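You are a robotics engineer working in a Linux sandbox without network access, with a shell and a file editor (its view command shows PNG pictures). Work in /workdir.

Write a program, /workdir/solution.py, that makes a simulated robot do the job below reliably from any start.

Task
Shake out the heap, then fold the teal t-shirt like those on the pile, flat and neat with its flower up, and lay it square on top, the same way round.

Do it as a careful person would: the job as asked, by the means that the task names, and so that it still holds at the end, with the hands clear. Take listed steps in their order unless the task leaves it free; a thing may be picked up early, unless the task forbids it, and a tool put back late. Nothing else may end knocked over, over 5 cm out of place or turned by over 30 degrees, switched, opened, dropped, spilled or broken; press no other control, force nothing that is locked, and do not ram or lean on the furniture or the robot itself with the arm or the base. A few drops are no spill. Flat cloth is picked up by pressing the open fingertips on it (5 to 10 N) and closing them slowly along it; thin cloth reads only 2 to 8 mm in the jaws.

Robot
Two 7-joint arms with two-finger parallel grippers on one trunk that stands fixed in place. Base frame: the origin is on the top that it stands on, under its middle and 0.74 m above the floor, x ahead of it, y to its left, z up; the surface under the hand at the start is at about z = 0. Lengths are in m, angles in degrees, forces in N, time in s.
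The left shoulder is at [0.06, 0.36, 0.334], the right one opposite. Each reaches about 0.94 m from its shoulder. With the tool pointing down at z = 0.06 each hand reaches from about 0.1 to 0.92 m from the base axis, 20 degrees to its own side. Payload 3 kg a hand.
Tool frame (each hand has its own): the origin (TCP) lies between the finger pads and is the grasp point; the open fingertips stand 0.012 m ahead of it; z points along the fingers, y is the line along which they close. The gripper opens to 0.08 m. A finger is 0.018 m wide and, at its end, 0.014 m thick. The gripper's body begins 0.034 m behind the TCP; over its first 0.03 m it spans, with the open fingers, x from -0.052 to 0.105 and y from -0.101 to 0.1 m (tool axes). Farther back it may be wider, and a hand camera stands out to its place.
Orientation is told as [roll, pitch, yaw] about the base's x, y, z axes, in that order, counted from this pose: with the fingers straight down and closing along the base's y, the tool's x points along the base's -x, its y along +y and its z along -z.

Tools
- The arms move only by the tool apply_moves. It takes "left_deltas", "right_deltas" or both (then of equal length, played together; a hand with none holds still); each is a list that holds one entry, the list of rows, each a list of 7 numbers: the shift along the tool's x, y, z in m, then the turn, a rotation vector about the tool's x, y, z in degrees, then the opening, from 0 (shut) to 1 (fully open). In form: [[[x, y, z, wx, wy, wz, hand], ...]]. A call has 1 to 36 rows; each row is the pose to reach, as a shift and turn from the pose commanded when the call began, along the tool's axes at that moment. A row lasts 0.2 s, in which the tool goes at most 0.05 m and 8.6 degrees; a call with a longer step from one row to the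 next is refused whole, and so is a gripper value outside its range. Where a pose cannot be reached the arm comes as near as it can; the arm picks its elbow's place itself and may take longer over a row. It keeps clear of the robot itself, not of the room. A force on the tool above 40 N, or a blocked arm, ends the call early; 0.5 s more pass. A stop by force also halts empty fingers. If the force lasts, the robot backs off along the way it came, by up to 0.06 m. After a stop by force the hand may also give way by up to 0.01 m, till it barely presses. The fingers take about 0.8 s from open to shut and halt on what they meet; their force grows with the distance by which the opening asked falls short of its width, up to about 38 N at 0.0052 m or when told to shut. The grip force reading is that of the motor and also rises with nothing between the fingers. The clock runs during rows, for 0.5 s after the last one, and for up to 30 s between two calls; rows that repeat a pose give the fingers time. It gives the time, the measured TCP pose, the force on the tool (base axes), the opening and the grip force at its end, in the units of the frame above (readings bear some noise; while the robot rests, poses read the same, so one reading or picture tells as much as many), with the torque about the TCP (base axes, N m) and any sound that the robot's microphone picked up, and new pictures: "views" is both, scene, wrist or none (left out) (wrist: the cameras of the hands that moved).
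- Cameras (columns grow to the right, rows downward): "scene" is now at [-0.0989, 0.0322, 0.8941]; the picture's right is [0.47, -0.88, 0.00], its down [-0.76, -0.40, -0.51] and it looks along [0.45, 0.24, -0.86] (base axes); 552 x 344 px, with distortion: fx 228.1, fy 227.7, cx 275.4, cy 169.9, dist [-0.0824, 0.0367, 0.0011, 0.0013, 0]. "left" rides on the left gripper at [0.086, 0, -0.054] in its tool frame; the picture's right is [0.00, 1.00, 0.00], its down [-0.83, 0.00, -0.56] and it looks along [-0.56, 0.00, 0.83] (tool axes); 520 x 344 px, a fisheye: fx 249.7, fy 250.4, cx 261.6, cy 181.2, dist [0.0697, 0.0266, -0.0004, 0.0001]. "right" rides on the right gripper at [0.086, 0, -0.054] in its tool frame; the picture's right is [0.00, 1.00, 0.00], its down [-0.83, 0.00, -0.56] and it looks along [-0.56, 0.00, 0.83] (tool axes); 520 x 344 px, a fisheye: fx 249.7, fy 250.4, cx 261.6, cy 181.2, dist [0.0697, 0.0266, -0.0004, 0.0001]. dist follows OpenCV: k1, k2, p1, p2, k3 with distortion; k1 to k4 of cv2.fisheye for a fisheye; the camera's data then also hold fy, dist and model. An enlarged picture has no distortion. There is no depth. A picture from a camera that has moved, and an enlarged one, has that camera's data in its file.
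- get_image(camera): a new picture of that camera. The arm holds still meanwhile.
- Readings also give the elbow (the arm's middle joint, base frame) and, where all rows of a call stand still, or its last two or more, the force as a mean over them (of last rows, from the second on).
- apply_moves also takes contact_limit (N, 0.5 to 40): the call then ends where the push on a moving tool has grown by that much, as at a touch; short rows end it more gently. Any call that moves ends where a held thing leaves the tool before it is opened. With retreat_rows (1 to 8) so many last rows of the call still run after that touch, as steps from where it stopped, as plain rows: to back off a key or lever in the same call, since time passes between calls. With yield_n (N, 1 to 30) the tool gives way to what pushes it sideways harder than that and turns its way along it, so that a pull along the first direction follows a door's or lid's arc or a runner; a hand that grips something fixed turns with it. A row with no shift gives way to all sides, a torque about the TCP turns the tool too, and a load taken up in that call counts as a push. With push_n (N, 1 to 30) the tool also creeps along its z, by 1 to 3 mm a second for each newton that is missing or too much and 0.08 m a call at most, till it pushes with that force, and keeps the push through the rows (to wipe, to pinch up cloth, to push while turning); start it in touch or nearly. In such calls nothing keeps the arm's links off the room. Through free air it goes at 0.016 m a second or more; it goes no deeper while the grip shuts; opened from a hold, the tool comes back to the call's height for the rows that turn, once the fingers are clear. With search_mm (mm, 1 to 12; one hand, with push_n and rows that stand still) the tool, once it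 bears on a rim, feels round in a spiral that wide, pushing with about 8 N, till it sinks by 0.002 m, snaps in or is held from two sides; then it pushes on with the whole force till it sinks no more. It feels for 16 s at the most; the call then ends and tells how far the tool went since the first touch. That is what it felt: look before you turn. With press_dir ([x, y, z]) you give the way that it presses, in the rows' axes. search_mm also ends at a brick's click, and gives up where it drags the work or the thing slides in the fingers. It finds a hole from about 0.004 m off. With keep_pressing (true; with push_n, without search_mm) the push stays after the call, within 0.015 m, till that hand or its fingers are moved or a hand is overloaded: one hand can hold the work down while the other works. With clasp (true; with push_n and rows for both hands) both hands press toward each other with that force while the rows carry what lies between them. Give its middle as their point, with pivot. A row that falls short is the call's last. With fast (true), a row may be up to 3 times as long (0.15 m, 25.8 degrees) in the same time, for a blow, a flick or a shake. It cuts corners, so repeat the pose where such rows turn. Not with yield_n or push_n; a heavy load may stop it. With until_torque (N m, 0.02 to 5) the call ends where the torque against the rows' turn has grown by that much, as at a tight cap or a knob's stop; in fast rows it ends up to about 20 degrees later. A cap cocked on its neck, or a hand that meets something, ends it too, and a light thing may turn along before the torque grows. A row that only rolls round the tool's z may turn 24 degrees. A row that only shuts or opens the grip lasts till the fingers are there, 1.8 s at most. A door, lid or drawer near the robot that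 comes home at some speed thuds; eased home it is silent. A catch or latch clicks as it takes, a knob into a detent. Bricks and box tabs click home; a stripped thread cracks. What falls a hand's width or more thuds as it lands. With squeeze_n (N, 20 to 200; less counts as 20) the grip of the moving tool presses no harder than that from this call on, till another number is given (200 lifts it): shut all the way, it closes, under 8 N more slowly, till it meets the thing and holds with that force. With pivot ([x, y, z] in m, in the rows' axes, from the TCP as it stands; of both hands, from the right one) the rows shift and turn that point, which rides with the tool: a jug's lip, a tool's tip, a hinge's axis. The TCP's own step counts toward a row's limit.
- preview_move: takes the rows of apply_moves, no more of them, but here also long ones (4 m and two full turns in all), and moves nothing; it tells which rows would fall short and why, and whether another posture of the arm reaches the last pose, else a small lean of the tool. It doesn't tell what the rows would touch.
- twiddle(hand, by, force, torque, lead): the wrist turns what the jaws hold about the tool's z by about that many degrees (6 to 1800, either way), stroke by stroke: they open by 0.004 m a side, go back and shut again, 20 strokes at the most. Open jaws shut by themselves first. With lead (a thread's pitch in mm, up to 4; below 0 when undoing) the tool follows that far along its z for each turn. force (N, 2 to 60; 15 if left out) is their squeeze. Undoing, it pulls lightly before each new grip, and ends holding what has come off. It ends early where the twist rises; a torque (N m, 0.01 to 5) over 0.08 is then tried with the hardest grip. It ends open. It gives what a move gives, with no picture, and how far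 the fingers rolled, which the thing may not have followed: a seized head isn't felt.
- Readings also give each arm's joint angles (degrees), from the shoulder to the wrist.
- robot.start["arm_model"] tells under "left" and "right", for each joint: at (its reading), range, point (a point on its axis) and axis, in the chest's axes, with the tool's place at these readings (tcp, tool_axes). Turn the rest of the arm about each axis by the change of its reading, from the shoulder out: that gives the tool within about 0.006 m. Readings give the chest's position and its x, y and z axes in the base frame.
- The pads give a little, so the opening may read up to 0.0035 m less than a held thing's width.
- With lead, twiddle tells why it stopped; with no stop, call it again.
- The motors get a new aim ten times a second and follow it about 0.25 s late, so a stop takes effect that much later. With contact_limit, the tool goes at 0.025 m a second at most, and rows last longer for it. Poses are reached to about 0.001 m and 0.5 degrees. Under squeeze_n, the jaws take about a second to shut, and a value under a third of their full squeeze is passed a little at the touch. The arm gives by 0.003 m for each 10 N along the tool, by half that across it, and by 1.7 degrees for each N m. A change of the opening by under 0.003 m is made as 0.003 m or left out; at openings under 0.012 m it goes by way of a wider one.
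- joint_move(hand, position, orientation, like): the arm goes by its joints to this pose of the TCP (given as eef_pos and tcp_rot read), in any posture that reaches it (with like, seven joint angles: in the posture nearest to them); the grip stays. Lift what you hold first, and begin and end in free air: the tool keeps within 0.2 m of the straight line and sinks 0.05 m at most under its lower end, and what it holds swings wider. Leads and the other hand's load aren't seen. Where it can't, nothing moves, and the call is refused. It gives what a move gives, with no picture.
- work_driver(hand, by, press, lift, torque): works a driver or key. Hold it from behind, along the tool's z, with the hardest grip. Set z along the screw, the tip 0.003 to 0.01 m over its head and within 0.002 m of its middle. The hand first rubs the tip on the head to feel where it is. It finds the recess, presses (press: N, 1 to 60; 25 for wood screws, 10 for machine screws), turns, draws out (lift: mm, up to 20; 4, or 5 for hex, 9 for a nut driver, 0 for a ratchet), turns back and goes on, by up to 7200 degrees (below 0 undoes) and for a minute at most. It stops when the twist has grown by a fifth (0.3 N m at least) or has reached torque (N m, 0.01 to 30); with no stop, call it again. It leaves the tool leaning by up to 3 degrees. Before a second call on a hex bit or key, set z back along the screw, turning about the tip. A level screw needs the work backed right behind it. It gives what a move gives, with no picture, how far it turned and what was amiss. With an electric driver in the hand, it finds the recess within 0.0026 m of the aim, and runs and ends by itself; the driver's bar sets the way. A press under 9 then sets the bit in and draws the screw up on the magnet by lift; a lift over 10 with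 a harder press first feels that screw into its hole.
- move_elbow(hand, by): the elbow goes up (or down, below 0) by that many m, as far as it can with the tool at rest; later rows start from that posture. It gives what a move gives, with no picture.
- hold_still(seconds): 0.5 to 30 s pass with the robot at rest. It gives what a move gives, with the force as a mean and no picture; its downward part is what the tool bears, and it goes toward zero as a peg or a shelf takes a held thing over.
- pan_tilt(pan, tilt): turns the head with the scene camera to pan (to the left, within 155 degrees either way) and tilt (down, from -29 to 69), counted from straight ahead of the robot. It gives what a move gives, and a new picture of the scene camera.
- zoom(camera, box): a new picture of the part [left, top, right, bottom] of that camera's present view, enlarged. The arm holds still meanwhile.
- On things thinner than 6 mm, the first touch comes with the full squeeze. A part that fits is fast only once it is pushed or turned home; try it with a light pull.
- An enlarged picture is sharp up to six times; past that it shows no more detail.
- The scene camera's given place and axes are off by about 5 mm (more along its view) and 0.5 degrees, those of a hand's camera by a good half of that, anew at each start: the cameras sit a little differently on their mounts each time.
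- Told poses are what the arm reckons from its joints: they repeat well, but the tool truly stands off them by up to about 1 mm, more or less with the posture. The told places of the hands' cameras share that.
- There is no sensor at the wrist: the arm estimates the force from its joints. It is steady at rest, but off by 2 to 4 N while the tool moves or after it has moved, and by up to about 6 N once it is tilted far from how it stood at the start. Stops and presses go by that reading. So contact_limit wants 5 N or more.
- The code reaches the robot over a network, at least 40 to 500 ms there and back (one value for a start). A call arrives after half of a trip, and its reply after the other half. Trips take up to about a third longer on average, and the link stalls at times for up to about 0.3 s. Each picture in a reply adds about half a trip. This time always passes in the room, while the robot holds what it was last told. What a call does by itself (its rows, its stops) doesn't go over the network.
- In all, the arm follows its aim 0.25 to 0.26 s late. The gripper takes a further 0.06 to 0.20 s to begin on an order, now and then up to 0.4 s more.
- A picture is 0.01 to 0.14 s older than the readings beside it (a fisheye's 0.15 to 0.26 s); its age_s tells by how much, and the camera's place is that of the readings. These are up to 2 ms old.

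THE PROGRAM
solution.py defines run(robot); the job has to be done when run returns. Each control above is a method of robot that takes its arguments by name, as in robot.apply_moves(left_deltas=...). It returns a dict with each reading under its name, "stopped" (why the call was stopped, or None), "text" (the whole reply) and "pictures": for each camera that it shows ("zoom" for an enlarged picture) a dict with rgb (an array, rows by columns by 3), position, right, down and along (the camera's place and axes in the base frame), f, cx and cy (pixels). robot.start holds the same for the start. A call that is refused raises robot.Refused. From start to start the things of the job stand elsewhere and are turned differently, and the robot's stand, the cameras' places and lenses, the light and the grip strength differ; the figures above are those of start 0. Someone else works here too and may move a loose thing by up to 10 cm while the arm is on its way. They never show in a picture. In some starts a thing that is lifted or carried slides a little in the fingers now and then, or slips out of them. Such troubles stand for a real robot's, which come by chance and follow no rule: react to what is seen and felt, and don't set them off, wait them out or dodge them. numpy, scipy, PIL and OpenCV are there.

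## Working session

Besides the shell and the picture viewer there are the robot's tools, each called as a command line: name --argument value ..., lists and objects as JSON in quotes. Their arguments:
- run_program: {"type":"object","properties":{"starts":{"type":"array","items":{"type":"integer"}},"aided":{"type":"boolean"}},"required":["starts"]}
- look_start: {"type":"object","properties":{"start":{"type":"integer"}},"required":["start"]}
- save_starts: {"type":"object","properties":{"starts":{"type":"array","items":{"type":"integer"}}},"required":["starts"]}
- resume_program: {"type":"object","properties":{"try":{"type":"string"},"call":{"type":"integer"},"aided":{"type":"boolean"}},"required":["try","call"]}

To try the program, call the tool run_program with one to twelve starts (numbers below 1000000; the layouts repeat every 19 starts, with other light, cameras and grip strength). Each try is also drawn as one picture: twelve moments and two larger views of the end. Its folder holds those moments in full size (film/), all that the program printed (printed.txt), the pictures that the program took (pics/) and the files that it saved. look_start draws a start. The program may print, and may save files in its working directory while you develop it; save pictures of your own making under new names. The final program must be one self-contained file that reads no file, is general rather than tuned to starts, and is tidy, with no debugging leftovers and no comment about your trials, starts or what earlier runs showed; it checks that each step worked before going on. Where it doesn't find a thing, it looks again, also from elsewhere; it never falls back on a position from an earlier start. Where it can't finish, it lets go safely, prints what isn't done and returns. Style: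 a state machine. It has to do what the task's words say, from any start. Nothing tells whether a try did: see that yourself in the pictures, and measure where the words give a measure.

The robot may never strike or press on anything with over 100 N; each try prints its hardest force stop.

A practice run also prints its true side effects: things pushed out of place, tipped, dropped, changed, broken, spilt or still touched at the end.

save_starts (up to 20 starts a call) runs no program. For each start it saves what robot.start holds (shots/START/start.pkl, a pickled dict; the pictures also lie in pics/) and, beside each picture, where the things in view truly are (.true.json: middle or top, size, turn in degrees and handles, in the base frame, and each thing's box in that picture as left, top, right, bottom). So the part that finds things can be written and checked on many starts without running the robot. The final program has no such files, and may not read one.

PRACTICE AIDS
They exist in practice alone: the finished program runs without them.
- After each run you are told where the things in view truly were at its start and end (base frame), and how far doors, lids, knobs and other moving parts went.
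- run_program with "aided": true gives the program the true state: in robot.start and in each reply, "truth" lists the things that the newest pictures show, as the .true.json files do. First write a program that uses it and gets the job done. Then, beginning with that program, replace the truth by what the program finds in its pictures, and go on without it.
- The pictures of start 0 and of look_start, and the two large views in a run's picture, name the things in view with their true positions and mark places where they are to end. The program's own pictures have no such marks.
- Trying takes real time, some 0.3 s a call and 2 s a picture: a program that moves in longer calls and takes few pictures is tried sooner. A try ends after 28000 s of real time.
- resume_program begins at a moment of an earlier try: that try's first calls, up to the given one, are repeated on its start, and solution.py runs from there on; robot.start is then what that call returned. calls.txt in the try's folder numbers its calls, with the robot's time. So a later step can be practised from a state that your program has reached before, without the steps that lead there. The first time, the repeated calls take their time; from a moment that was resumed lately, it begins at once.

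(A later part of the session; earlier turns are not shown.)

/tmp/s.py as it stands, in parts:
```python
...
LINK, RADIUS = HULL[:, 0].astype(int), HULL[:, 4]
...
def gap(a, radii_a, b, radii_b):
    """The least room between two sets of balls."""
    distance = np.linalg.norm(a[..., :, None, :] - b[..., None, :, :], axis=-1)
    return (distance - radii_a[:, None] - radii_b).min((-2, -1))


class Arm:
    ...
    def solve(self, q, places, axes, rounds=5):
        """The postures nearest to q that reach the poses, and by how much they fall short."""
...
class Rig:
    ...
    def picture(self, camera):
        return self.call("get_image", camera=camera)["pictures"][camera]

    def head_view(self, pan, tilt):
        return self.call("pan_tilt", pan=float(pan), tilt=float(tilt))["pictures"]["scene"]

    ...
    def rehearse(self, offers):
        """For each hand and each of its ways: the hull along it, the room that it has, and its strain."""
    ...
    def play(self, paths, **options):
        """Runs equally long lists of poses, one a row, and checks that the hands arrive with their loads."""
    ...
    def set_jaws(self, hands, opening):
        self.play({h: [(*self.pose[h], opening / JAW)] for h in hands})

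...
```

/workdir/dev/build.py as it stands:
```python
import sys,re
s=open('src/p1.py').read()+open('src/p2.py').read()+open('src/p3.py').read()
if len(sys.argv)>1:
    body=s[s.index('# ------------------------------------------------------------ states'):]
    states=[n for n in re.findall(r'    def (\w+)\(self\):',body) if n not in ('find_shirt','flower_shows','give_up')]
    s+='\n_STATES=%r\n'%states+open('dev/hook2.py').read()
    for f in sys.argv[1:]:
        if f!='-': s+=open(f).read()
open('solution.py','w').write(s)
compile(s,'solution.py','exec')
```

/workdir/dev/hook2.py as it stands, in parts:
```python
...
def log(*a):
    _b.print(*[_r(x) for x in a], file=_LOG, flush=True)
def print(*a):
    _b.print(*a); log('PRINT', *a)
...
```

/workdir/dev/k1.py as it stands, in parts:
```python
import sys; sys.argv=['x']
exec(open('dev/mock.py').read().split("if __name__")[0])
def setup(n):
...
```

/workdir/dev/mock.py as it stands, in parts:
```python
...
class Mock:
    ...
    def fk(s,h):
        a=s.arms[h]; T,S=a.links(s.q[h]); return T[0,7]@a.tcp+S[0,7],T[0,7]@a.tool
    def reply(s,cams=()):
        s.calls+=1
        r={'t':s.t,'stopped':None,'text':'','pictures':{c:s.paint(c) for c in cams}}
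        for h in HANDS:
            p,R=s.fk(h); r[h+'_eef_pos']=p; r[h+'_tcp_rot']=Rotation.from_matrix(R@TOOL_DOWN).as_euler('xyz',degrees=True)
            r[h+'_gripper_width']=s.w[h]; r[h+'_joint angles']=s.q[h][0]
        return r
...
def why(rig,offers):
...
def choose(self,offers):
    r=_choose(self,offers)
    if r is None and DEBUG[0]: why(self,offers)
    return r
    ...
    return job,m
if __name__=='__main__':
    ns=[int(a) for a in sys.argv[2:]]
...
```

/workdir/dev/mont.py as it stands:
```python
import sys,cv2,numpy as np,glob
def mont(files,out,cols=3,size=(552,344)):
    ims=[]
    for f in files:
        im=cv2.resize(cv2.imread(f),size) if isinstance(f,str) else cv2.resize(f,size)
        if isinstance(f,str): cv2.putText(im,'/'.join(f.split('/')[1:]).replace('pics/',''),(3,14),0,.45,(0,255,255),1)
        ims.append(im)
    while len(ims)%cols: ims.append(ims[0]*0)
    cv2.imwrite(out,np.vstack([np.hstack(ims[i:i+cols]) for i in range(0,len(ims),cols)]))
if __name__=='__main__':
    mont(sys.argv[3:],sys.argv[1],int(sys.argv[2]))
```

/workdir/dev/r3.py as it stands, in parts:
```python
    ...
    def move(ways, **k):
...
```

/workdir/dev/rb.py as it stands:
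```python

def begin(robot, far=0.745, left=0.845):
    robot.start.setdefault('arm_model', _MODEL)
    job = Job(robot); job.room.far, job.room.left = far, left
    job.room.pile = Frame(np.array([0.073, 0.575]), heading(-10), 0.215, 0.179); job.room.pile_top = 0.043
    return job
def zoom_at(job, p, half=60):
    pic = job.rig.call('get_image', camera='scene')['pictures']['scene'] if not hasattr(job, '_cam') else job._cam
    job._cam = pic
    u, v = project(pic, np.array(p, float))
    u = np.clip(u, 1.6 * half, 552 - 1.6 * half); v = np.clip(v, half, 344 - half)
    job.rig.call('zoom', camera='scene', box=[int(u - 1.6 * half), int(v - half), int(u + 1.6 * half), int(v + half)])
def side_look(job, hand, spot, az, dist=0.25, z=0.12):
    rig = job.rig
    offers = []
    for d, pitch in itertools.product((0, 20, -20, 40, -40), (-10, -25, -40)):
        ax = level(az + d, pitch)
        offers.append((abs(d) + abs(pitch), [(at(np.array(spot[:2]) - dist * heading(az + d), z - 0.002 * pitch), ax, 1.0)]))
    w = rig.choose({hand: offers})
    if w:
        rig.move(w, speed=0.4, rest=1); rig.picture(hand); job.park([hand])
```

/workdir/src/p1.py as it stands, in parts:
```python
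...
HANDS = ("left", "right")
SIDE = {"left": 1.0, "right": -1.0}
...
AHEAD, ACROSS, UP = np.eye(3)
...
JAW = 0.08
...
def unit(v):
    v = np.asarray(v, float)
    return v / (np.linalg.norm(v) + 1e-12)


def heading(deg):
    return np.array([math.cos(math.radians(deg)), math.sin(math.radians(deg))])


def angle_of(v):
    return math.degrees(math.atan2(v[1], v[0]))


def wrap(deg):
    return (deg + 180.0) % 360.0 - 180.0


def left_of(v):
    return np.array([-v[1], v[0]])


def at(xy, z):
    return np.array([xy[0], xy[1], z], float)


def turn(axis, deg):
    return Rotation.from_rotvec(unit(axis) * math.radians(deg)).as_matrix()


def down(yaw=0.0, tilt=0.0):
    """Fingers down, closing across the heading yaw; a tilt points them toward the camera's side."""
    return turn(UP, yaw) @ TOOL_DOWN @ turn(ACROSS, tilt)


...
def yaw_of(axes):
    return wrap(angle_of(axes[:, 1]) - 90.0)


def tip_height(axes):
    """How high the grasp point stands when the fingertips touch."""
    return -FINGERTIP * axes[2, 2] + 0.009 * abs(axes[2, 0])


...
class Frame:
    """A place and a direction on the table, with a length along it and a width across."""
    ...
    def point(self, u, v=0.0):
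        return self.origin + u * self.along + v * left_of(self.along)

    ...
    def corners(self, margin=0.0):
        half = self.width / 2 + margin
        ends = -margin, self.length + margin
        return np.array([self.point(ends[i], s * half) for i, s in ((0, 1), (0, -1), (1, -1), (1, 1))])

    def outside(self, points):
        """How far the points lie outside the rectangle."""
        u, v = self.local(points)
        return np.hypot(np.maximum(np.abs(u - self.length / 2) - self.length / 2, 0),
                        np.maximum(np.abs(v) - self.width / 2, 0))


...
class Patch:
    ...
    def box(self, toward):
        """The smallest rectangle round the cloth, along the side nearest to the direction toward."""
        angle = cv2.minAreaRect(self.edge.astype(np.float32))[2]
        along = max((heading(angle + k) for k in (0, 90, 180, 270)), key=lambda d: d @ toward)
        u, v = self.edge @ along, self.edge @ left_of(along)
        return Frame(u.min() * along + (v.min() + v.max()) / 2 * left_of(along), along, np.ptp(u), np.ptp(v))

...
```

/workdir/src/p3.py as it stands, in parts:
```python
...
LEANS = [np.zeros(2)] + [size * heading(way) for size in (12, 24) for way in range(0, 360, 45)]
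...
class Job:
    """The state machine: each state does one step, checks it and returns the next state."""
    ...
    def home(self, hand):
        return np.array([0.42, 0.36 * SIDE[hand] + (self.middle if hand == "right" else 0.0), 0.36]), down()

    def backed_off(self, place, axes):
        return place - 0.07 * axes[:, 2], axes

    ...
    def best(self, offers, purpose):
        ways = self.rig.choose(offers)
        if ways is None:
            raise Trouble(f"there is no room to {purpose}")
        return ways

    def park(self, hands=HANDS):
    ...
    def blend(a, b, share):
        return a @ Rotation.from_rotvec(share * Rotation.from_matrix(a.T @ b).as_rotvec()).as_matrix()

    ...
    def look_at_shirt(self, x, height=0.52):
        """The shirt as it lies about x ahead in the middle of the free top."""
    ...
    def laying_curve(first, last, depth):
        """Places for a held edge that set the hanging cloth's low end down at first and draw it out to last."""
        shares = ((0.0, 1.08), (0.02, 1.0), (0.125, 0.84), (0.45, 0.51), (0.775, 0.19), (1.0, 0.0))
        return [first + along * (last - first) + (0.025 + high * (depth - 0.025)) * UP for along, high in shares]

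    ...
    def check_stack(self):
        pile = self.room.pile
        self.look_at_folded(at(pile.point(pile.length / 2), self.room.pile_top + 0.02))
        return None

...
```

View /workdir/pics/m.png

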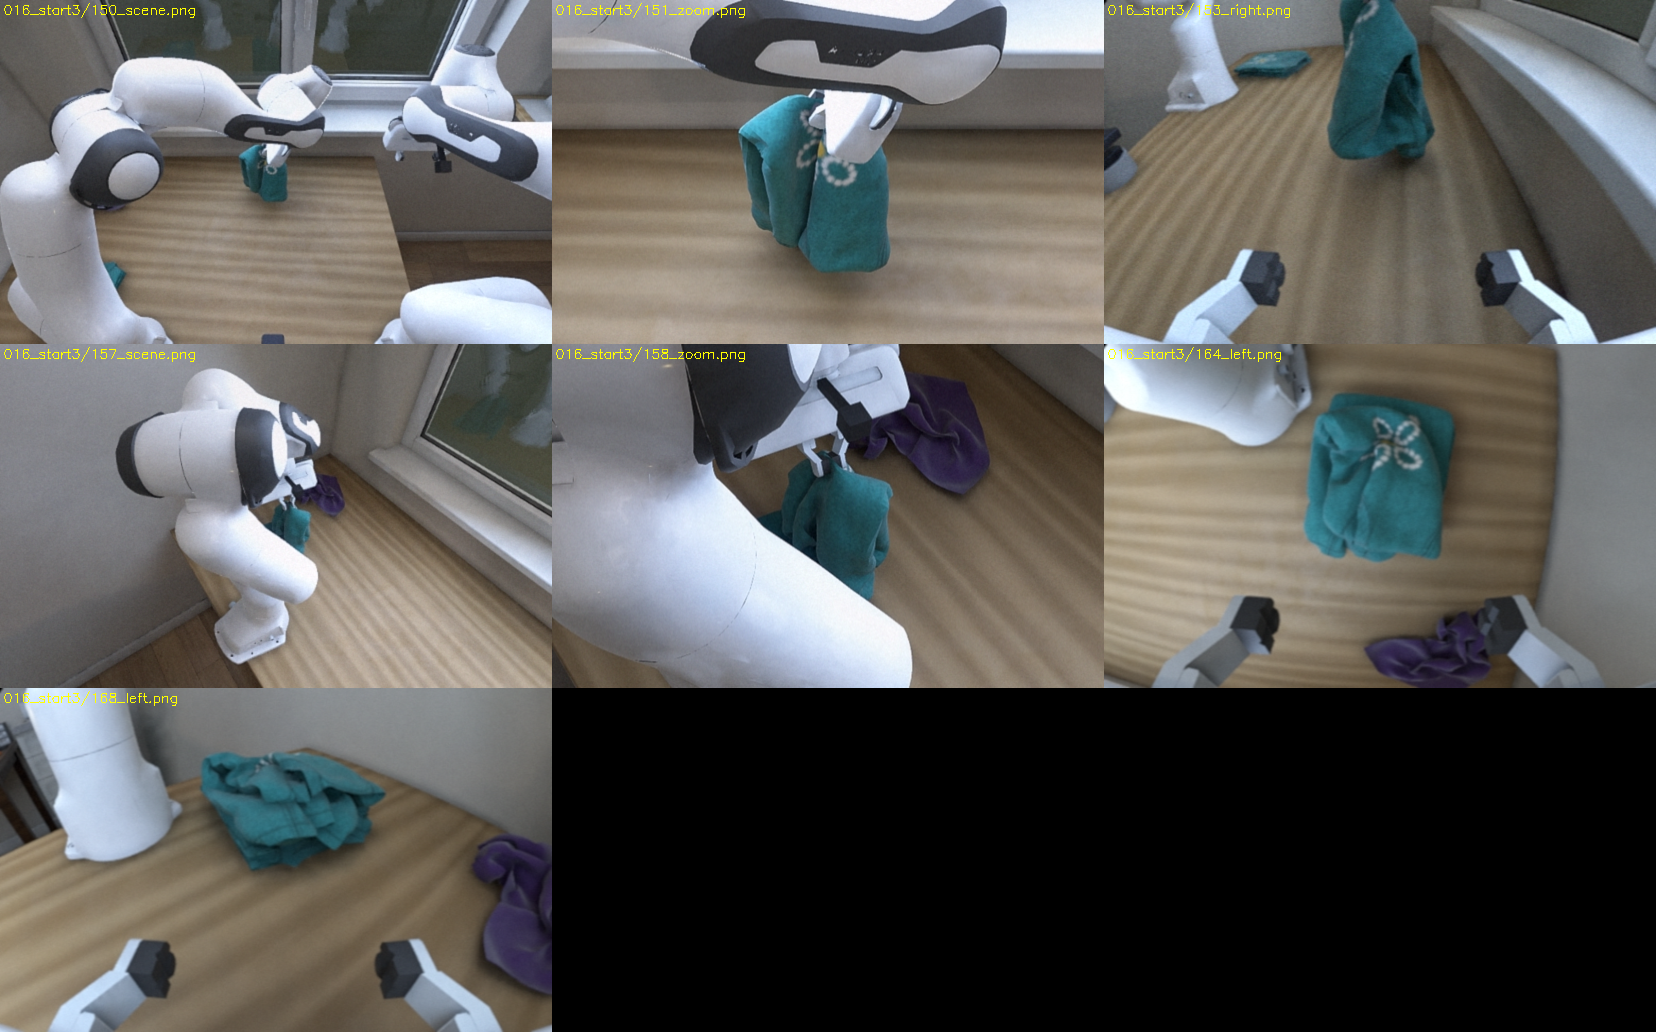

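```bash
cd /workdir; cat > dev/kb.py <<'EOF'
import sys; sys.argv=sys.argv[:1]
exec(open('dev/mock.py').read().split("if __name__")[0])
def setup(n):
    m=Mock(n,'F'); job=Job(m); job.room.far,job.room.left,job.room.pile,job.room.pile_top=m.far,m.left,m.pile,0.042
    job.middle=min(0.0,m.pile.corners()[:,1].min()-0.215)
    for h in HANDS:
        p,R=job.home(h); a=m.arms[h]; az=-SIDE[h]*angle_of(p[:2]-a.shoulder)
        m.q[h]=a.solve(np.array([[az,-25.,0,140,0,65,az]]),p[None],R[None],20)[0]; m.cmd[h]=m.fk(h); job.rig.pose[h]=(p,R)
    job.rig.now=m.reply(); return m,job
def desc(R): return (round(yaw_of(R)),round(math.degrees(math.acos(min(1,-R[2,2])))),round(angle_of(-R[:2,2])))
def margins(rig,w):
    r=rig.rehearse({h:[w[h]] for h in w}); return {**{h[0]:round(float(r[h][1][0]),3) for h in w},'arms':round(float(gap(r['left'][0][0],RADIUS,r['right'][0][0],RADIUS).min()),3)}
EOF
cat > dev/k2.py <<'EOF'
exec(open('dev/kb.py').read())
for n in range(19):
    m=Mock(n,'F'); c=m.pile.point(m.pile.length/2); print(n,m.far,m.left,np.round(c,3),round(angle_of(m.pile.along)),'fold corners',np.round(m.pile.corners()[:2],2).tolist())
for n in (3,8,6,12):
    m,job=setup(n); rig=job.rig
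    for x0,drag,half in ((m.far-0.47,0.0,0.07),(m.far-0.47,0.08,0.07),(m.far-0.47,0.15,0.07),(m.far-0.50,0.1,0.06)):
        offers={}
        for h in HANDS:
            offers[h]=[]
            spot=np.array([x0,job.middle+SIDE[h]*half])
            for skew,flip,tilt,roll,endlean in itertools.product((0,20,45,65),(90,-90),(-12,0,15,30,45),(5,),(0,35)):
                out=heading(180-SIDE[h]*skew)
                ax=turn(at(left_of(out),0),roll)@down(wrap(angle_of(out)+flip),tilt); p=at(spot,tip_height(ax)+0.004)
                last=turn(ACROSS,-endlean)@ax
                way=[job.backed_off(p,ax),(p,ax),(p+[(0.21-drag)*.5,0,0.12],),(p+[(0.21-drag),0,0.19],job.blend(ax,last,.5)),(p+[(0.33-drag),0,0.12],last),(p+[(0.37-drag),0,0.035],),(p+[(0.39-drag),0,0.035],last)]
                way.append(job.backed_off(*way[-1]))
                offers[h].append((0.2*abs(skew-30)+0.3*abs(tilt)+0.2*endlean,way))
        w=rig.choose(offers)
        print(n,'middle %.2f x0 %.3f'%(job.middle,x0),drag,half,w and ({h:(desc(w[h][1][1]),desc(w[h][-1][1])) for h in w},margins(rig,w)))
        if not w: why(rig,offers)
EOF
OMP_NUM_THREADS=1 python3 dev/k2.py 2>&1 | cut -c1-260
```

```text
0 0.745 0.845 [0.163 0.562] -17 fold corners [[0.09, 0.68], [0.04, 0.51]]
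1 0.745 0.845 [0.249 0.513] -12 fold corners [[0.16, 0.62], [0.13, 0.45]]
2 0.745 0.845 [0.226 0.519] 6 fold corners [[0.11, 0.6], [0.13, 0.42]]
3 0.745 0.845 [0.182 0.556] -10 fold corners [[0.09, 0.66], [0.06, 0.49]]
4 0.645 0.845 [0.12  0.566] -10 fold corners [[0.03, 0.67], [0.0, 0.5]]
5 0.745 0.845 [0.259 0.552] 15 fold corners [[0.13, 0.61], [0.18, 0.44]]
6 0.745 0.545 [0.193 0.166] -7 fold corners [[0.1, 0.27], [0.08, 0.09]]
7 0.745 0.545 [0.2   0.149] 18 fold corners [[0.07, 0.2], [0.13, 0.03]]
8 0.645 0.845 [0.181 0.567] 4 fold corners [[0.07, 0.65], [0.08, 0.47]]
9 0.745 0.545 [0.224 0.196] -17 fold corners [[0.15, 0.31], [0.1, 0.14]]
10 0.745 0.545 [0.217 0.143] -21 fold corners [[0.15, 0.26], [0.09, 0.1]]
11 0.745 0.845 [0.248 0.52 ] -7 fold corners [[0.15, 0.62], [0.13, 0.44]]
12 0.745 0.545 [0.246 0.17 ] 6 fold corners [[0.13, 0.25], [0.15, 0.07]]
13 0.745 0.845 [0.183 0.562] -5 fold corners [[0.09, 0.66], [0.07, 0.48]]
14 0.745 0.545 [0.235 0.152] -2 fold corners [[0.13, 0.24], [0.13, 0.07]]
15 0.645 0.845 [0.107 0.573] -31 fold corners [[0.06, 0.7], [-0.03, 0.55]]
16 0.745 0.545 [0.22  0.123] -6 fold corners [[0.12, 0.22], [0.11, 0.05]]
17 0.645 0.845 [0.161 0.569] -8 fold corners [[0.07, 0.67], [0.04, 0.5]]
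18 0.745 0.845 [0.25  0.513] -17 fold corners [[0.17, 0.63], [0.12, 0.46]]
3 middle 0.00 x0 0.275 0.0 0.07 None
   why left ok 6 / 80 best 0.017 cost 17.6 {'wall': (0.017, 21), 'own': (0.038, 6), 'mast': (0.068, 7), 'gnd': (0.031, 21)} of 24 [0.275 0.07  0.018]
   why right ok 6 / 80 best 0.017 cost 17.6 {'wall': (0.017, 21), 'own': (0.038, 6), 'mast': (0.068, 7), 'gnd': (0.032, 21)} of 24 [ 0.275 -0.07   0.018]
   why arms [0.39, 0.33, 0.26, 0.18, 0.11, 0.06, 0.02, -0.02, -0.01, -0.02, -0.02, -0.02, -0.02, -0.02, -0.02, -0.02, -0.02, -0.02, -0.02, -0.02, -0.02, -0.02, -0.01, -0.02]
3 middle 0.00 x0 0.275 0.08 0.07 ({'left': ((45, 30, 54), (37, 28, 121)), 'right': ((-70, 45, -75), (-65, 47, -110))}, {'l': 0.036, 'r': 0.023, 'arms': 0.054})
3 middle 0.00 x0 0.275 0.15 0.07 ({'left': ((45, 30, 54), (45, 30, 54)), 'right': ((-70, 45, -75), (-70, 45, -75))}, {'l': 0.035, 'r': 0.034, 'arms': 0.054})
3 middle 0.00 x0 0.245 0.1 0.06 ({'left': ((45, 45, 50), (37, 33, 93)), 'right': ((90, 5, 180), (90, 5, 180))}, {'l': 0.036, 'r': 0.036, 'arms': 0.034})
8 middle 0.00 x0 0.175 0.0 0.07 None
   why left ok 1 / 80 best 0.004 cost 19.0 {'wall': (0.007, 22), 'own': (0.046, 7), 'mast': (0.004, 8), 'gnd': (0.055, 22)} of 25 [0.175 0.07  0.019]
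   why right ok 1 / 80 best 0.004 cost 19.0 {'wall': (0.007, 22), 'own': (0.046, 7), 'mast': (0.004, 8), 'gnd': (0.055, 22)} of 25 [ 0.175 -0.07   0.019]
   why arms [0.39, 0.33, 0.27, 0.21, 0.12, 0.04, -0.03, -0.1, -0.08, -0.1, -0.09, -0.09, -0.09, -0.09, -0.09, -0.09, -0.09, -0.09, -0.09, -0.09, -0.09, -0.09, -0.09, -0.1, -0.08]
8 middle 0.00 x0 0.175 0.08 0.07 ({'left': ((45, 45, 50), (37, 33, 93)), 'right': ((-45, 45, -50), (-37, 33, -93))}, {'l': 0.022, 'r': 0.022, 'arms': 0.044})
8 middle 0.00 x0 0.175 0.15 0.07 ({'left': ((45, 45, 50), (45, 45, 50)), 'right': ((90, 16, 108), (90, 16, 108))}, {'l': 0.01, 'r': 0.021, 'arms': 0.031})
8 middle 0.00 x0 0.145 0.1 0.06 None
   why left ok 10 / 80 best 0.049 cost 27.5 {'wall': (0.074, 24), 'own': (0.088, 11), 'mast': (0.081, 11), 'gnd': (0.083, 11)} of 25 [0.145 0.06  0.019]
   why right ok 10 / 80 best 0.049 cost 27.5 {'wall': (0.075, 24), 'own': (0.088, 11), 'mast': (0.081, 11), 'gnd': (0.083, 11)} of 25 [ 0.145 -0.06   0.019]
   why arms [0.43, 0.4, 0.37, 0.33, 0.29, 0.25, 0.21, 0.17, 0.14, 0.1, 0.06, 0.02, 0.02, 0.02, 0.02, 0.02, 0.02, 0.02, 0.02, 0.02, 0.02, 0.02, 0.02, 0.06, 0.1]
6 middle -0.15 x0 0.275 0.0 0.07 None
   why left ok 6 / 80 best 0.035 cost 27.5 {'wall': (0.035, 23), 'own': (0.105, 5), 'mast': (0.044, 9), 'gnd': (0.036, 23)} of 26 [ 0.275 -0.08   0.019]
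   why right ok 0 / 80 best -0.012 cost 18.5 {'wall': (-0.012, 23), 'own': (0.044, 9), 'mast': (0.2, 11), 'gnd': (0.131, 11)} of 26 [ 0.275 -0.22   0.018]
6 middle -0.15 x0 0.275 0.08 0.07 ({'left': ((-90, 5, 180), (-90, 40, 180)), 'right': ((-45, 45, -50), (-37, 33, -93))}, {'l': 0.038, 'r': 0.023, 'arms': 0.063})
6 middle -0.15 x0 0.275 0.15 0.07 ({'left': ((-90, 5, 180), (-90, 5, 180)), 'right': ((-45, 45, -50), (-45, 45, -50))}, {'l': 0.038, 'r': 0.01, 'arms': 0.063})
6 middle -0.15 x0 0.245 0.1 0.06 ({'left': ((-90, 13, 112), (-90, 13, 112)), 'right': ((-45, 45, -50), (-37, 33, -93))}, {'l': 0.03, 'r': 0.033, 'arms': 0.055})
12 middle -0.14 x0 0.275 0.0 0.07 None
   why left ok 6 / 80 best 0.035 cost 27.5 {'wall': (0.035, 23), 'own': (0.103, 5), 'mast': (0.043, 9), 'gnd': (0.036, 23)} of 26 [ 0.275 -0.075  0.019]
   why right ok 0 / 80 best -0.012 cost 18.5 {'wall': (-0.012, 23), 'own': (0.048, 9), 'mast': (0.196, 11), 'gnd': (0.131, 11)} of 26 [ 0.275 -0.215  0.018]
12 middle -0.14 x0 0.275 0.08 0.07 ({'left': ((-90, 5, 180), (-90, 40, 180)), 'right': ((-45, 45, -50), (-37, 33, -93))}, {'l': 0.038, 'r': 0.023, 'arms': 0.063})
12 middle -0.14 x0 0.275 0.15 0.07 ({'left': ((-90, 5, 180), (-90, 5, 180)), 'right': ((-45, 45, -50), (-45, 45, -50))}, {'l': 0.038, 'r': 0.01, 'arms': 0.063})
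12 middle -0.14 x0 0.245 0.1 0.06 ({'left': ((-90, 13, 112), (-90, 13, 112)), 'right': ((-45, 45, -50), (-37, 33, -93))}, {'l': 0.033, 'r': 0.035, 'arms': 0.055})
```

```bash
cd /workdir; cat > dev/k3.py <<'EOF'
exec(open('dev/kb.py').read())
import time
for n in range(19):
    m,job=setup(n); rig=job.rig; pile=m.pile; top=0.042
    packet=Frame(np.array([m.far-0.35,job.middle]),AHEAD[:2],0.225,0.185)
    spin=angle_of(pile.along)
    for short in (0,0.04,0.08,0.12,0.16,0.2):
        offers={}; t=time.time()
        for h in HANDS:
            offers[h]=[]; v=SIDE[h]*0.072
            spot=packet.point(0.018,v)
            last=pile.point(0.013+short,v)
            curve=job.laying_curve(at(last+0.2*pile.along,top),at(last,top),0.21)
            for skew,flip,tilt,extra in itertools.product((0,25,50),(90,-90),(0,15,30,45),LEANS[:1]+LEANS[9:]):
                out=heading(180-SIDE[h]*skew)
                ax=turn(at(left_of(out),0),5)@down(wrap(angle_of(out)+flip),tilt); p=at(spot,tip_height(ax)+0.004)
                if -ax[1,2]*SIDE[h]<-0.05: continue
                end=turn(at(left_of(extra),0),np.linalg.norm(extra))@turn(UP,spin)@ax
                way=[job.backed_off(p,ax),(p,ax),(p+[0.05,0,0.27],),(curve[0],end),(curve[2],),(curve[4],),(curve[5]+0.01*UP,end)]
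                way.append(job.backed_off(*way[-1]))
                offers[h].append((0.2*abs(skew-30)+0.3*abs(tilt)+0.3*np.linalg.norm(extra),way))
        w=rig.choose(offers)
        if w:
            print(n,'short',short,{h:(desc(w[h][1][1]),desc(w[h][-1][1])) for h in w},margins(rig,w),'%.1fs'%(time.time()-t)); break
    else: print(n,'none'); why(rig,offers)
EOF
OMP_NUM_THREADS=1 python3 dev/k3.py 2>&1 | cut -c1-260
```

```text
0 short 0.2 {'left': ((65, 30, 74), (48, 30, 57)), 'right': ((-40, 45, -45), (-56, 59, -47))} {'l': 0.047, 'r': 0.033, 'arms': 0.051} 0.7s
1 short 0.08 {'left': ((65, 30, 74), (53, 30, 62)), 'right': ((-40, 45, -45), (-51, 61, -43))} {'l': 0.049, 'r': 0.035, 'arms': 0.045} 0.8s
2 short 0.12 {'left': ((-115, 5, 155), (-105, 26, 101)), 'right': ((-65, 45, -70), (-61, 57, -82))} {'l': 0.047, 'r': 0.038, 'arms': 0.033} 0.5s
3 short 0.16 {'left': ((-115, 5, 155), (-124, 24, 57)), 'right': ((-65, 45, -70), (-74, 54, -60))} {'l': 0.048, 'r': 0.032, 'arms': 0.041} 0.9s
4 none
   why left ok 69 / 135 best 0.049 cost 24.7 {'wall': (0.062, 22), 'own': (0.148, 27), 'mast': (0.21, 8), 'gnd': (0.084, 8)} of 30 [0.313 0.072 0.019]
   why right ok 30 / 135 best 0.049 cost 24.7 {'wall': (0.065, 6), 'own': (0.167, 1), 'mast': (0.21, 8), 'gnd': (0.084, 8)} of 30 [ 0.313 -0.072  0.019]
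   why arms [0.41, 0.36, 0.31, 0.26, 0.21, 0.14, 0.08, 0.06, 0.04, 0.04, 0.05, 0.05, 0.05, 0.05, 0.05, 0.05, 0.06, 0.06, 0.06, 0.05, 0.04, 0.04, 0.03, 0.03, 0.03, 0.03, 0.03, 0.02, 0.04, 0.05]
5 none
   why left ok 66 / 135 best 0.05 cost 20.2 {'wall': (0.052, 24), 'own': (0.182, 0), 'mast': (0.277, 8), 'gnd': (0.115, 8)} of 32 [0.413 0.072 0.019]
   why right ok 0 / 135 best -1.939 cost 22.2 {'wall': (0.096, 21), 'own': (0.163, 4), 'mast': (0.233, 8), 'gnd': (0.073, 29)} of 32 [ 0.413 -0.072  0.019]
6 short 0.08 {'left': ((40, 45, 45), (32, 66, 28)), 'right': ((-65, 30, -74), (-72, 30, -81))} {'l': 0.018, 'r': 0.04, 'arms': 0.054} 0.6s
7 short 0.04 {'left': ((-90, 5, 180), (-71, 22, -57)), 'right': ((-65, 30, -74), (-51, 52, -68))} {'l': 0.005, 'r': 0.048, 'arms': 0.035} 0.6s
8 none
   why left ok 58 / 135 best 0.049 cost 20.2 {'wall': (0.065, 24), 'own': (0.143, 30), 'mast': (0.185, 8), 'gnd': (0.114, 8)} of 32 [0.313 0.072 0.019]
   why right ok 0 / 135 best -0.636 cost 22.2 {'wall': (0.066, 23), 'own': (0.101, 4), 'mast': (0.145, 8), 'gnd': (0.08, 29)} of 32 [ 0.313 -0.072  0.019]
9 short 0 {'left': ((40, 45, 45), (22, 56, 10)), 'right': ((-65, 30, -74), (-81, 50, -73))} {'l': 0.002, 'r': 0.044, 'arms': 0.051} 0.5s
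10 short 0 {'left': ((40, 45, 45), (20, 68, 18)), 'right': ((-65, 30, -74), (-85, 37, -58))} {'l': 0.001, 'r': 0.035, 'arms': 0.052} 0.5s
11 short 0.08 {'left': ((65, 30, 74), (58, 30, 67)), 'right': ((-40, 30, -49), (-49, 54, -52))} {'l': 0.04, 'r': 0.03, 'arms': 0.035} 0.8s
12 short 0.04 {'left': ((40, 45, 45), (45, 62, 38)), 'right': ((-65, 30, -74), (-59, 30, -68))} {'l': 0.004, 'r': 0.037, 'arms': 0.054} 0.5s
13 short 0.16 {'left': ((-115, 5, 155), (-119, 23, 57)), 'right': ((-65, 45, -70), (-70, 67, -68))} {'l': 0.047, 'r': 0.031, 'arms': 0.034} 0.5s
14 short 0.04 {'left': ((40, 45, 45), (38, 64, 33)), 'right': ((-65, 30, -74), (-67, 30, -75))} {'l': 0.011, 'r': 0.04, 'arms': 0.054} 0.5s
15 none
   why left ok 72 / 135 best 0.049 cost 24.7 {'wall': (0.059, 21), 'own': (0.156, 26), 'mast': (0.21, 8), 'gnd': (0.083, 8)} of 29 [0.313 0.072 0.019]
   why right ok 33 / 135 best 0.049 cost 17.5 {'wall': (0.065, 6), 'own': (0.167, 1), 'mast': (0.197, 28), 'gnd': (0.083, 8)} of 29 [ 0.313 -0.072  0.019]
   why arms [0.41, 0.36, 0.31, 0.26, 0.2, 0.14, 0.08, 0.06, 0.04, 0.04, 0.05, 0.05, 0.05, 0.05, 0.05, 0.05, 0.05, 0.05, 0.06, 0.06, 0.07, 0.07, 0.07, 0.07, 0.05, 0.0, -0.03, -0.02, 0.0]
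16 short 0.04 {'left': ((40, 45, 45), (33, 65, 29)), 'right': ((-65, 30, -74), (-71, 30, -80))} {'l': 0.017, 'r': 0.037, 'arms': 0.054} 0.5s
17 short 0.2 {'left': ((40, 16, 58), (32, 16, 50)), 'right': ((-65, 45, -70), (-73, 66, -70))} {'l': 0.048, 'r': 0.04, 'arms': 0.044} 0.6s
18 short 0.08 {'left': ((65, 16, 83), (48, 16, 66)), 'right': ((-40, 45, -45), (-56, 59, -47))} {'l': 0.048, 'r': 0.043, 'arms': 0.036} 0.9s
```

```bash
cd /workdir; cat >> dev/rb.py <<'EOF'
def pinch2(job, ways, opening, shifts, thickness=0.012, force=7):
    rig, share = job.rig, opening / JAW
    starts = {h: (w[1][0] - thickness / -w[1][1][2, 2] * w[1][1][:, 2], w[1][1]) for h, w in ways.items()}
    rig.move({h: [(*w[0], share)] for h, w in ways.items()}, speed=0.4)
    rig.move({h: [s] for h, s in starts.items()}, speed=0.2)
    paths = {}
    for hand, (place, axes) in starts.items():
        shift = at(shifts[hand], 0.0)
        closing = [(place + shift * min(1, k / 4) + 0.0003 * (k % 2) * axes[:, 0], axes, max(0.0, share * (1 - k / 4))) for k in range(1, 7)]
        paths[hand] = [(place, axes, share)] * 6 + closing
    rig.play(paths, push_n=force)
EOF
cat > dev/r4.py <<'EOF'
def run(robot):
    job = begin(robot); rig = job.rig
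    spots = {'left': np.array([0.247, 0.057]), 'right': np.array([0.25, -0.057])}
    along = heading(2.5)
    offers = {}
    for h in HANDS:
        offers[h] = []
        for skew, flip, tilt in itertools.product((0, 20, 35, 50), (90, -90), (0, 15, 30, 45)):
            out = heading(180 - SIDE[h] * skew)
            ax = turn(at(left_of(out), 0), 6) @ down(wrap(angle_of(out) + flip), tilt); p = at(spots[h], tip_height(ax) + 0.003)
            w = lambda s, z: at(spots[h] + s * along + [0, SIDE[h] * 0.004 * min(1, z * 20)], z)
            way = [job.backed_off(p, ax), (p, ax), (w(0.005, 0.1),), (w(0.01, 0.19),), (w(0.13, 0.185),), (w(0.22, 0.135),), (w(0.28, 0.08),), (w(0.315, 0.045),), (w(0.345, 0.045), ax)]
            way.append(job.backed_off(*way[-1]))
            offers[h].append((0.2 * abs(skew - 30) + 0.3 * abs(tilt), way))
    ways = job.best(offers, 'x'); log({h: (yaw_of(w[1][1]), w[1][1][:, 2]) for h, w in ways.items()})
    sh = {h: 0.012 * unit(w[1][1][:2, 1] * np.sign(w[1][1][0, 1])) for h, w in ways.items()}
    pinch2(job, ways, 0.045, sh)
    rig.picture('left'); rig.picture('right')
    rig.move({h: w[2:4] for h, w in ways.items()}, speed=0.15, views='wrist'); zoom_at(job, [0.45, 0, 0.05], 70)
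    rig.move({h: w[4:8] for h, w in ways.items()}, speed=0.15, views='wrist')
    rig.set_jaws(HANDS, 0.03)
    rig.move({h: w[8:] for h, w in ways.items()}, speed=0.15)
    job.park(); zoom_at(job, [0.5, 0, 0.02], 40)
    patch = job.look_at_shirt(0.5, 0.42)
    log('PACKET', patch.box(along), patch.area)
EOF
python3 dev/build.py dev/model.py dev/rb.py dev/r4.py
```

```text
(no output)
```

resume_program --try "014_start3" --call 97 --aided true

```text
start 3: the program crashed; ended at 175 s after 0 calls; force stops 0; side effects: none; picture: runs/017_start3/film.png
truly, at the start (base frame, m): teal t-shirt middle [0.206, 0.091, 0.032], its own corners (two of the hem, then the upper outer ends) [[0.285, 0.095, 0.001], [0.213, 0.086, 0.001], [0.157, 0.189, 0.001], [0.261, 0.014, 0.001]], the middle of its top edge [0.122, 0.113, 0.005], 21% lying open; purple cloth middle [0.518, 0.683, 0.016], its own corners [[0.483, 0.795, 0.001], [0.429, 0.661, 0.013], [0.491, 0.526, 0.022], [0.628, 0.707, 0.001]], 37% lying open; folded teal t-shirt middle [0.182, 0.556, 0.031], turned -100.0 degrees; folded teal t-shirt middle [0.192, 0.553, 0.01], turned -102.0 degrees
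truly, at the end (base frame, m): teal t-shirt middle [0.453, 0.009, 0.009], its own corners (two of the hem, then the upper outer ends) [[0.233, -0.05, 0.023], [0.245, 0.026, 0.015], [0.54, 0.073, 0.028], [0.519, -0.032, 0.011]], the middle of its top edge [0.648, 0.014, 0.002], 48% lying open; folded teal t-shirt middle [0.182, 0.556, 0.031], turned -100.0 degrees
Traceback (most recent call last):
  File "solution.py", line 1406, in run
    ways = job.best(offers, 'x'); log({h: (yaw_of(w[1][1]), w[1][1][:, 2]) for h, w in ways.items()})
  File "solution.py", line 720, in best
    raise Trouble(f"there is no room to {purpose}")
<run_path>.Trouble: there is no room to x
```

```bash
cd /workdir; r=$(ls -d runs/* | tail -1); cut -c1-250 $r/log.txt; python3 dev/mont.py pics/m.png 3 $r/pics/*.png; tail -1 $r/calls.txt
```

```text
97 174.5 s apply_moves[ WARN:0@0.009] global loadsave.cpp:275 findDecoder imread_('runs/017_start3/pics/*.png'): can't open/read file: check file path/integrity
Traceback (most recent call last):
  File "/workdir/dev/mont.py", line 11, in <module>
    mont(sys.argv[3:],sys.argv[1],int(sys.argv[2]))
    ~~~~^^^^^^^^^^^^^^^^^^^^^^^^^^^^^^^^^^^^^^^^^^^
  File "/workdir/dev/mont.py", line 5, in mont
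    im=cv2.resize(cv2.imread(f),size) if isinstance(f,str) else cv2.resize(f,size)
       ~~~~~~~~~~^^^^^^^^^^^^^^^^^^^^
cv2.error: OpenCV(4.12.0) /io/opencv/modules/imgproc/src/resize.cpp:4208: error: (-215:Assertion failed) !ssize.empty() in function 'resize'
```

View /workdir/pics/m.png

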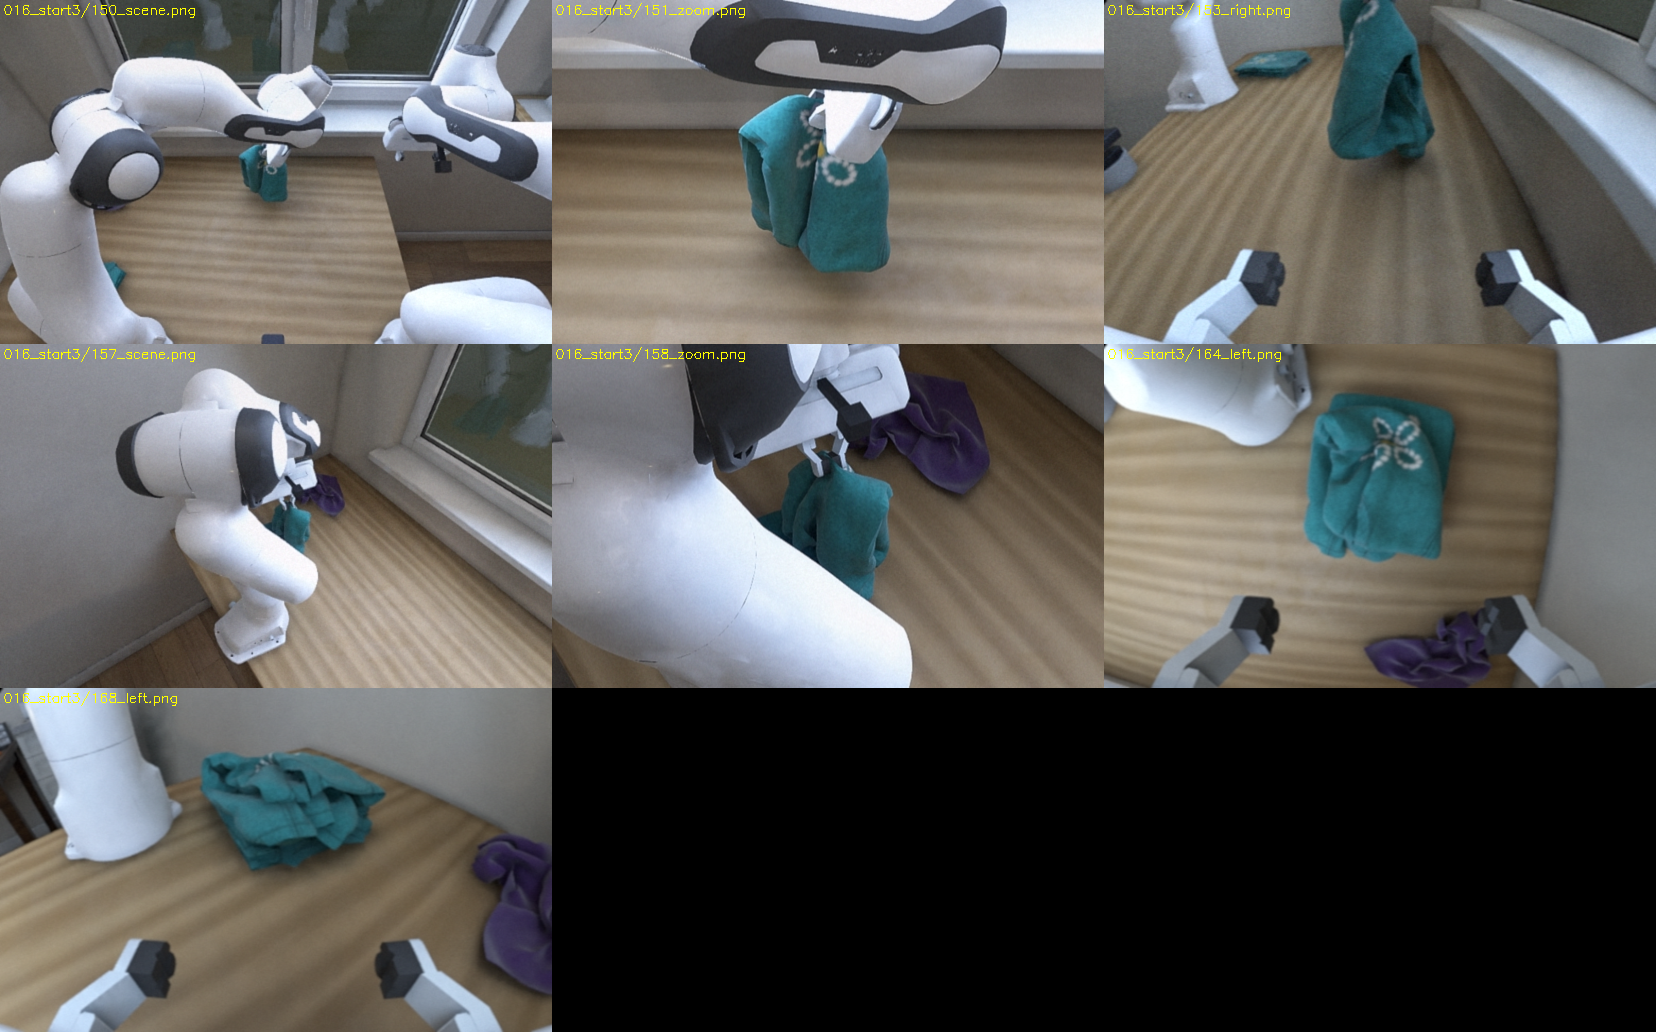

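```bash
cd /workdir; cat >> dev/rb.py <<'EOF'
def tow_path(packet, target, gu, gv, n=12):
    arm = np.array([gu - packet.length / 2, gv]); r = np.linalg.norm(arm)
    ell = r + (packet.length ** 2 + packet.width ** 2) / 12 / r
    ends = []
    for f in (packet, target):
        g = f.point(gu, gv); d = unit(g - f.point(packet.length / 2)); ends.append((g - ell * d, d))
    (a, da), (b, db) = ends; k = np.linalg.norm(b - a) / 3
    P = np.array([a, a + k * da, b - k * db, b]); out = []
    for s in np.arange(1, n + 1) / n:
        p = np.array([(1 - s) ** 3, 3 * s * (1 - s) ** 2, 3 * s * s * (1 - s), s ** 3]) @ P
        t = unit(np.array([(1 - s) ** 2, 2 * s * (1 - s), s * s]) @ np.diff(P, axis=0))
        out.append((p + ell * t, wrap(angle_of(t) - angle_of(da))))
    return out
def tow(job, packet, gu, gv, close, opening=0.05, lift=0.035, looks=(6, 9)):
    rig, pile, top = job.rig, job.room.pile, job.room.pile_top
    target = Frame(pile.point((pile.length - packet.length) / 2), pile.along, packet.length, packet.width)
    path = tow_path(packet, target, gu, gv); log(path)
    out = heading(angle_of(packet.along) + close); spot = packet.point(gu, gv)
    for hand in HANDS:
        offers = []
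        for flip, tilt, lean in itertools.product((90, -90), (0, 15, -15, 30, 40), (0, 0.5, 1)):
            ax = turn(at(left_of(out), 0), 8) @ down(wrap(angle_of(out) + flip), tilt); p = at(spot, tip_height(ax) + 0.004)
            way = [job.backed_off(p, ax), (p, ax), (p + 0.012 * UP, ax)]
            for i, (xy, spin) in enumerate(path):
                z = np.interp(pile.outside(xy), [0.03, 0.12], [top + lift, 0.03]) if i < len(path) - 1 else top + 0.022
                o = xy - rig.arms[hand].shoulder; l = lean * np.interp(np.linalg.norm(o), [0.15, 0.2, 0.27, 0.34], [42, 33, 18, 0])
                way.append((at(xy, z), turn(at(left_of(o), 0), l) @ turn(UP, spin) @ ax))
            offers.append((abs(tilt) + 10 * lean, way + [job.backed_off(*way[-1])]))
        ways = rig.choose({hand: offers})
        if ways: break
    way = ways[hand]; log(hand, yaw_of(way[1][1]), way[1][1][:, 2])
    pinch2(job, ways, opening, {hand: -0.01 * out}, 0.016)
    rig.picture(hand)
    k = 2
    for j in looks:
        rig.move({hand: way[k:j + 3]}, speed=0.12, views='wrist'); k = j + 3
        zoom_at(job, rig.place(hand) + [0.05, -0.08, -0.03], 60)
    rig.move({hand: way[k:-1]}, speed=0.12, views='wrist')
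    rig.set_jaws([hand], 0.04); rig.move({hand: way[-1:]}); job.park()
EOF
cat > dev/r5.py <<'EOF'
def run(robot):
    job = begin(robot); rig = job.rig
    packet = Frame(np.array([0.489, 0.019]), heading(3), 0.175, 0.17)
    job._cam = rig.head_view(40, 58)
    tow(job, packet, 0.016, 0.066, 135)
    job.check_stack()
    side_look(job, 'left', [0.18, 0.555], 160, 0.3, 0.1)
EOF
python3 dev/build.py dev/model.py dev/rb.py dev/r5.py
```

```text
(no output)
```

resume_program --try "015_start3" --call 112 --aided true

```text
start 3: the program crashed; ended at 222 s after 12 calls; force stops 0; side effects: none; picture: runs/018_start3/film.png
truly, at the start (base frame, m): teal t-shirt middle [0.206, 0.091, 0.032], its own corners (two of the hem, then the upper outer ends) [[0.285, 0.095, 0.001], [0.213, 0.086, 0.001], [0.157, 0.189, 0.001], [0.261, 0.014, 0.001]], the middle of its top edge [0.122, 0.113, 0.005], 21% lying open; purple cloth middle [0.518, 0.683, 0.016], its own corners [[0.483, 0.795, 0.001], [0.429, 0.661, 0.013], [0.491, 0.526, 0.022], [0.628, 0.707, 0.001]], 37% lying open; folded teal t-shirt middle [0.182, 0.556, 0.031], turned -100.0 degrees; folded teal t-shirt middle [0.192, 0.553, 0.01], turned -102.0 degrees
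truly, at the end (base frame, m): teal t-shirt middle [0.167, 0.545, 0.051], its own corners (two of the hem, then the upper outer ends) [[0.286, 0.433, 0.002], [0.302, 0.552, 0.013], [0.152, 0.61, 0.06], [0.109, 0.506, 0.053]], the middle of its top edge [0.23, 0.498, 0.044], 28% lying open; folded teal t-shirt middle [0.163, 0.585, 0.031], turned -101.0 degrees; purple cloth middle [0.518, 0.683, 0.016], its own corners [[0.483, 0.795, 0.001], [0.429, 0.661, 0.013], [0.491, 0.526, 0.022], [0.628, 0.707, 0.001]], 37% lying open
Traceback (most recent call last):
  File "solution.py", line 1435, in run
    tow(job, packet, 0.016, 0.066, 135)
    ~~~^^^^^^^^^^^^^^^^^^^^^^^^^^^^^^^^
  File "solution.py", line 1430, in tow
    rig.set_jaws([hand], 0.04); rig.move({hand: way[-1:]}); job.park()
                                                            ~~~~~~~~^^
  File "solution.py", line 741, in park
    rig.move(self.best({h: ways[h]}, "draw the hands back"), speed=0.4)
             ~~~~~~~~~^^^^^^^^^^^^^^^^^^^^^^^^^^^^^^^^^^^^^
  File "solution.py", line 720, in best
    raise Trouble(f"there is no room to {purpose}")
<run_path>.Trouble: there is no room to draw the hands back
```

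```bash
cd /workdir; cat > dev/show.sh <<'EOF'
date; r=$(ls -d runs/* | tail -1); grep -v TRUE $r/log.txt | cut -c1-${1:-200}; grep TRUE $r/log.txt | tail -1; rm -f pics/m.png; python3 dev/mont.py pics/m.png 3 $r/pics/*.png; tail -1 $r/calls.txt
EOF
sh dev/show.sh
```

```text
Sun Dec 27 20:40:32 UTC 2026
[[[0.467, 0.13], -3.859], [[0.435, 0.175], -7.231], [[0.404, 0.221], -10.091], [[0.374, 0.268], -12.431], [[0.344, 0.315], -14.252], [[0.315, 0.362], -15.563], [[0.285, 0.41], -16.374], [[0.255, 0.456
left 48.0 [-0.073, -0.282, -0.957]
#2 apply n=6 t=203.7 w=10 | l 0.506 0.104 0.086 F 0.4 -0.9 0.5 w 0.0497 q 14 20 14 135 30 24 47
#3 apply n=3 t=205.7 w=26 | l 0.502 0.089 0.035 F 0.8 -0.9 1.2 w 0.0497 q 15 29 16 133 32 18 45
#4 apply n=12 t=208.7 w=57 | l 0.509 0.079 0.024 F -1.0 0.1 5.8 w 0.0072 q 16 32 15 130 31 17 46
#6 apply n=16 t=212.8 w=101 | l 0.314 0.362 0.039 F 1.2 -1.2 1.8 w 0.0072 q -16 8 12 166 25 29 4
#8 apply n=9 t=215.6 w=128 | l 0.223 0.503 0.076 F 1.4 -2.7 1.9 w 0.0072 q -35 -1 -8 167 5 45 -17
#10 apply n=9 t=218.4 w=154 | l 0.119 0.634 0.065 F 4.7 -5.8 8.7 w 0.0083 q -51 6 -24 160 -2 39 -41
#11 apply n=1 t=220.7 w=170 | l 0.119 0.634 0.065 F 1.5 -2.0 1.9 w 0.0396 q -51 6 -24 160 -1 39 -41
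#12 apply n=3 t=221.9 w=177 | l 0.131 0.660 0.126 F 0.2 -1.9 0.8 w 0.0396 q -50 -4 -25 156 -6 52 -36
#10 TRUE {"corners":[[0.071,0.488,0.053],[0.287,0.432,0.002],[0.326,0.59,0.038],[0.1,0.627,0.052]],"top_z":0.085,"own_corners":[[0.287,0.432,0.002],[0.302,0.55,0.013],[0.147,0.616,0.052],[0.11,0.505,0.054]],"lies_open":0.28,"neck":[0.231,0.497,0.043]}
124 221.9 s apply_moves
```

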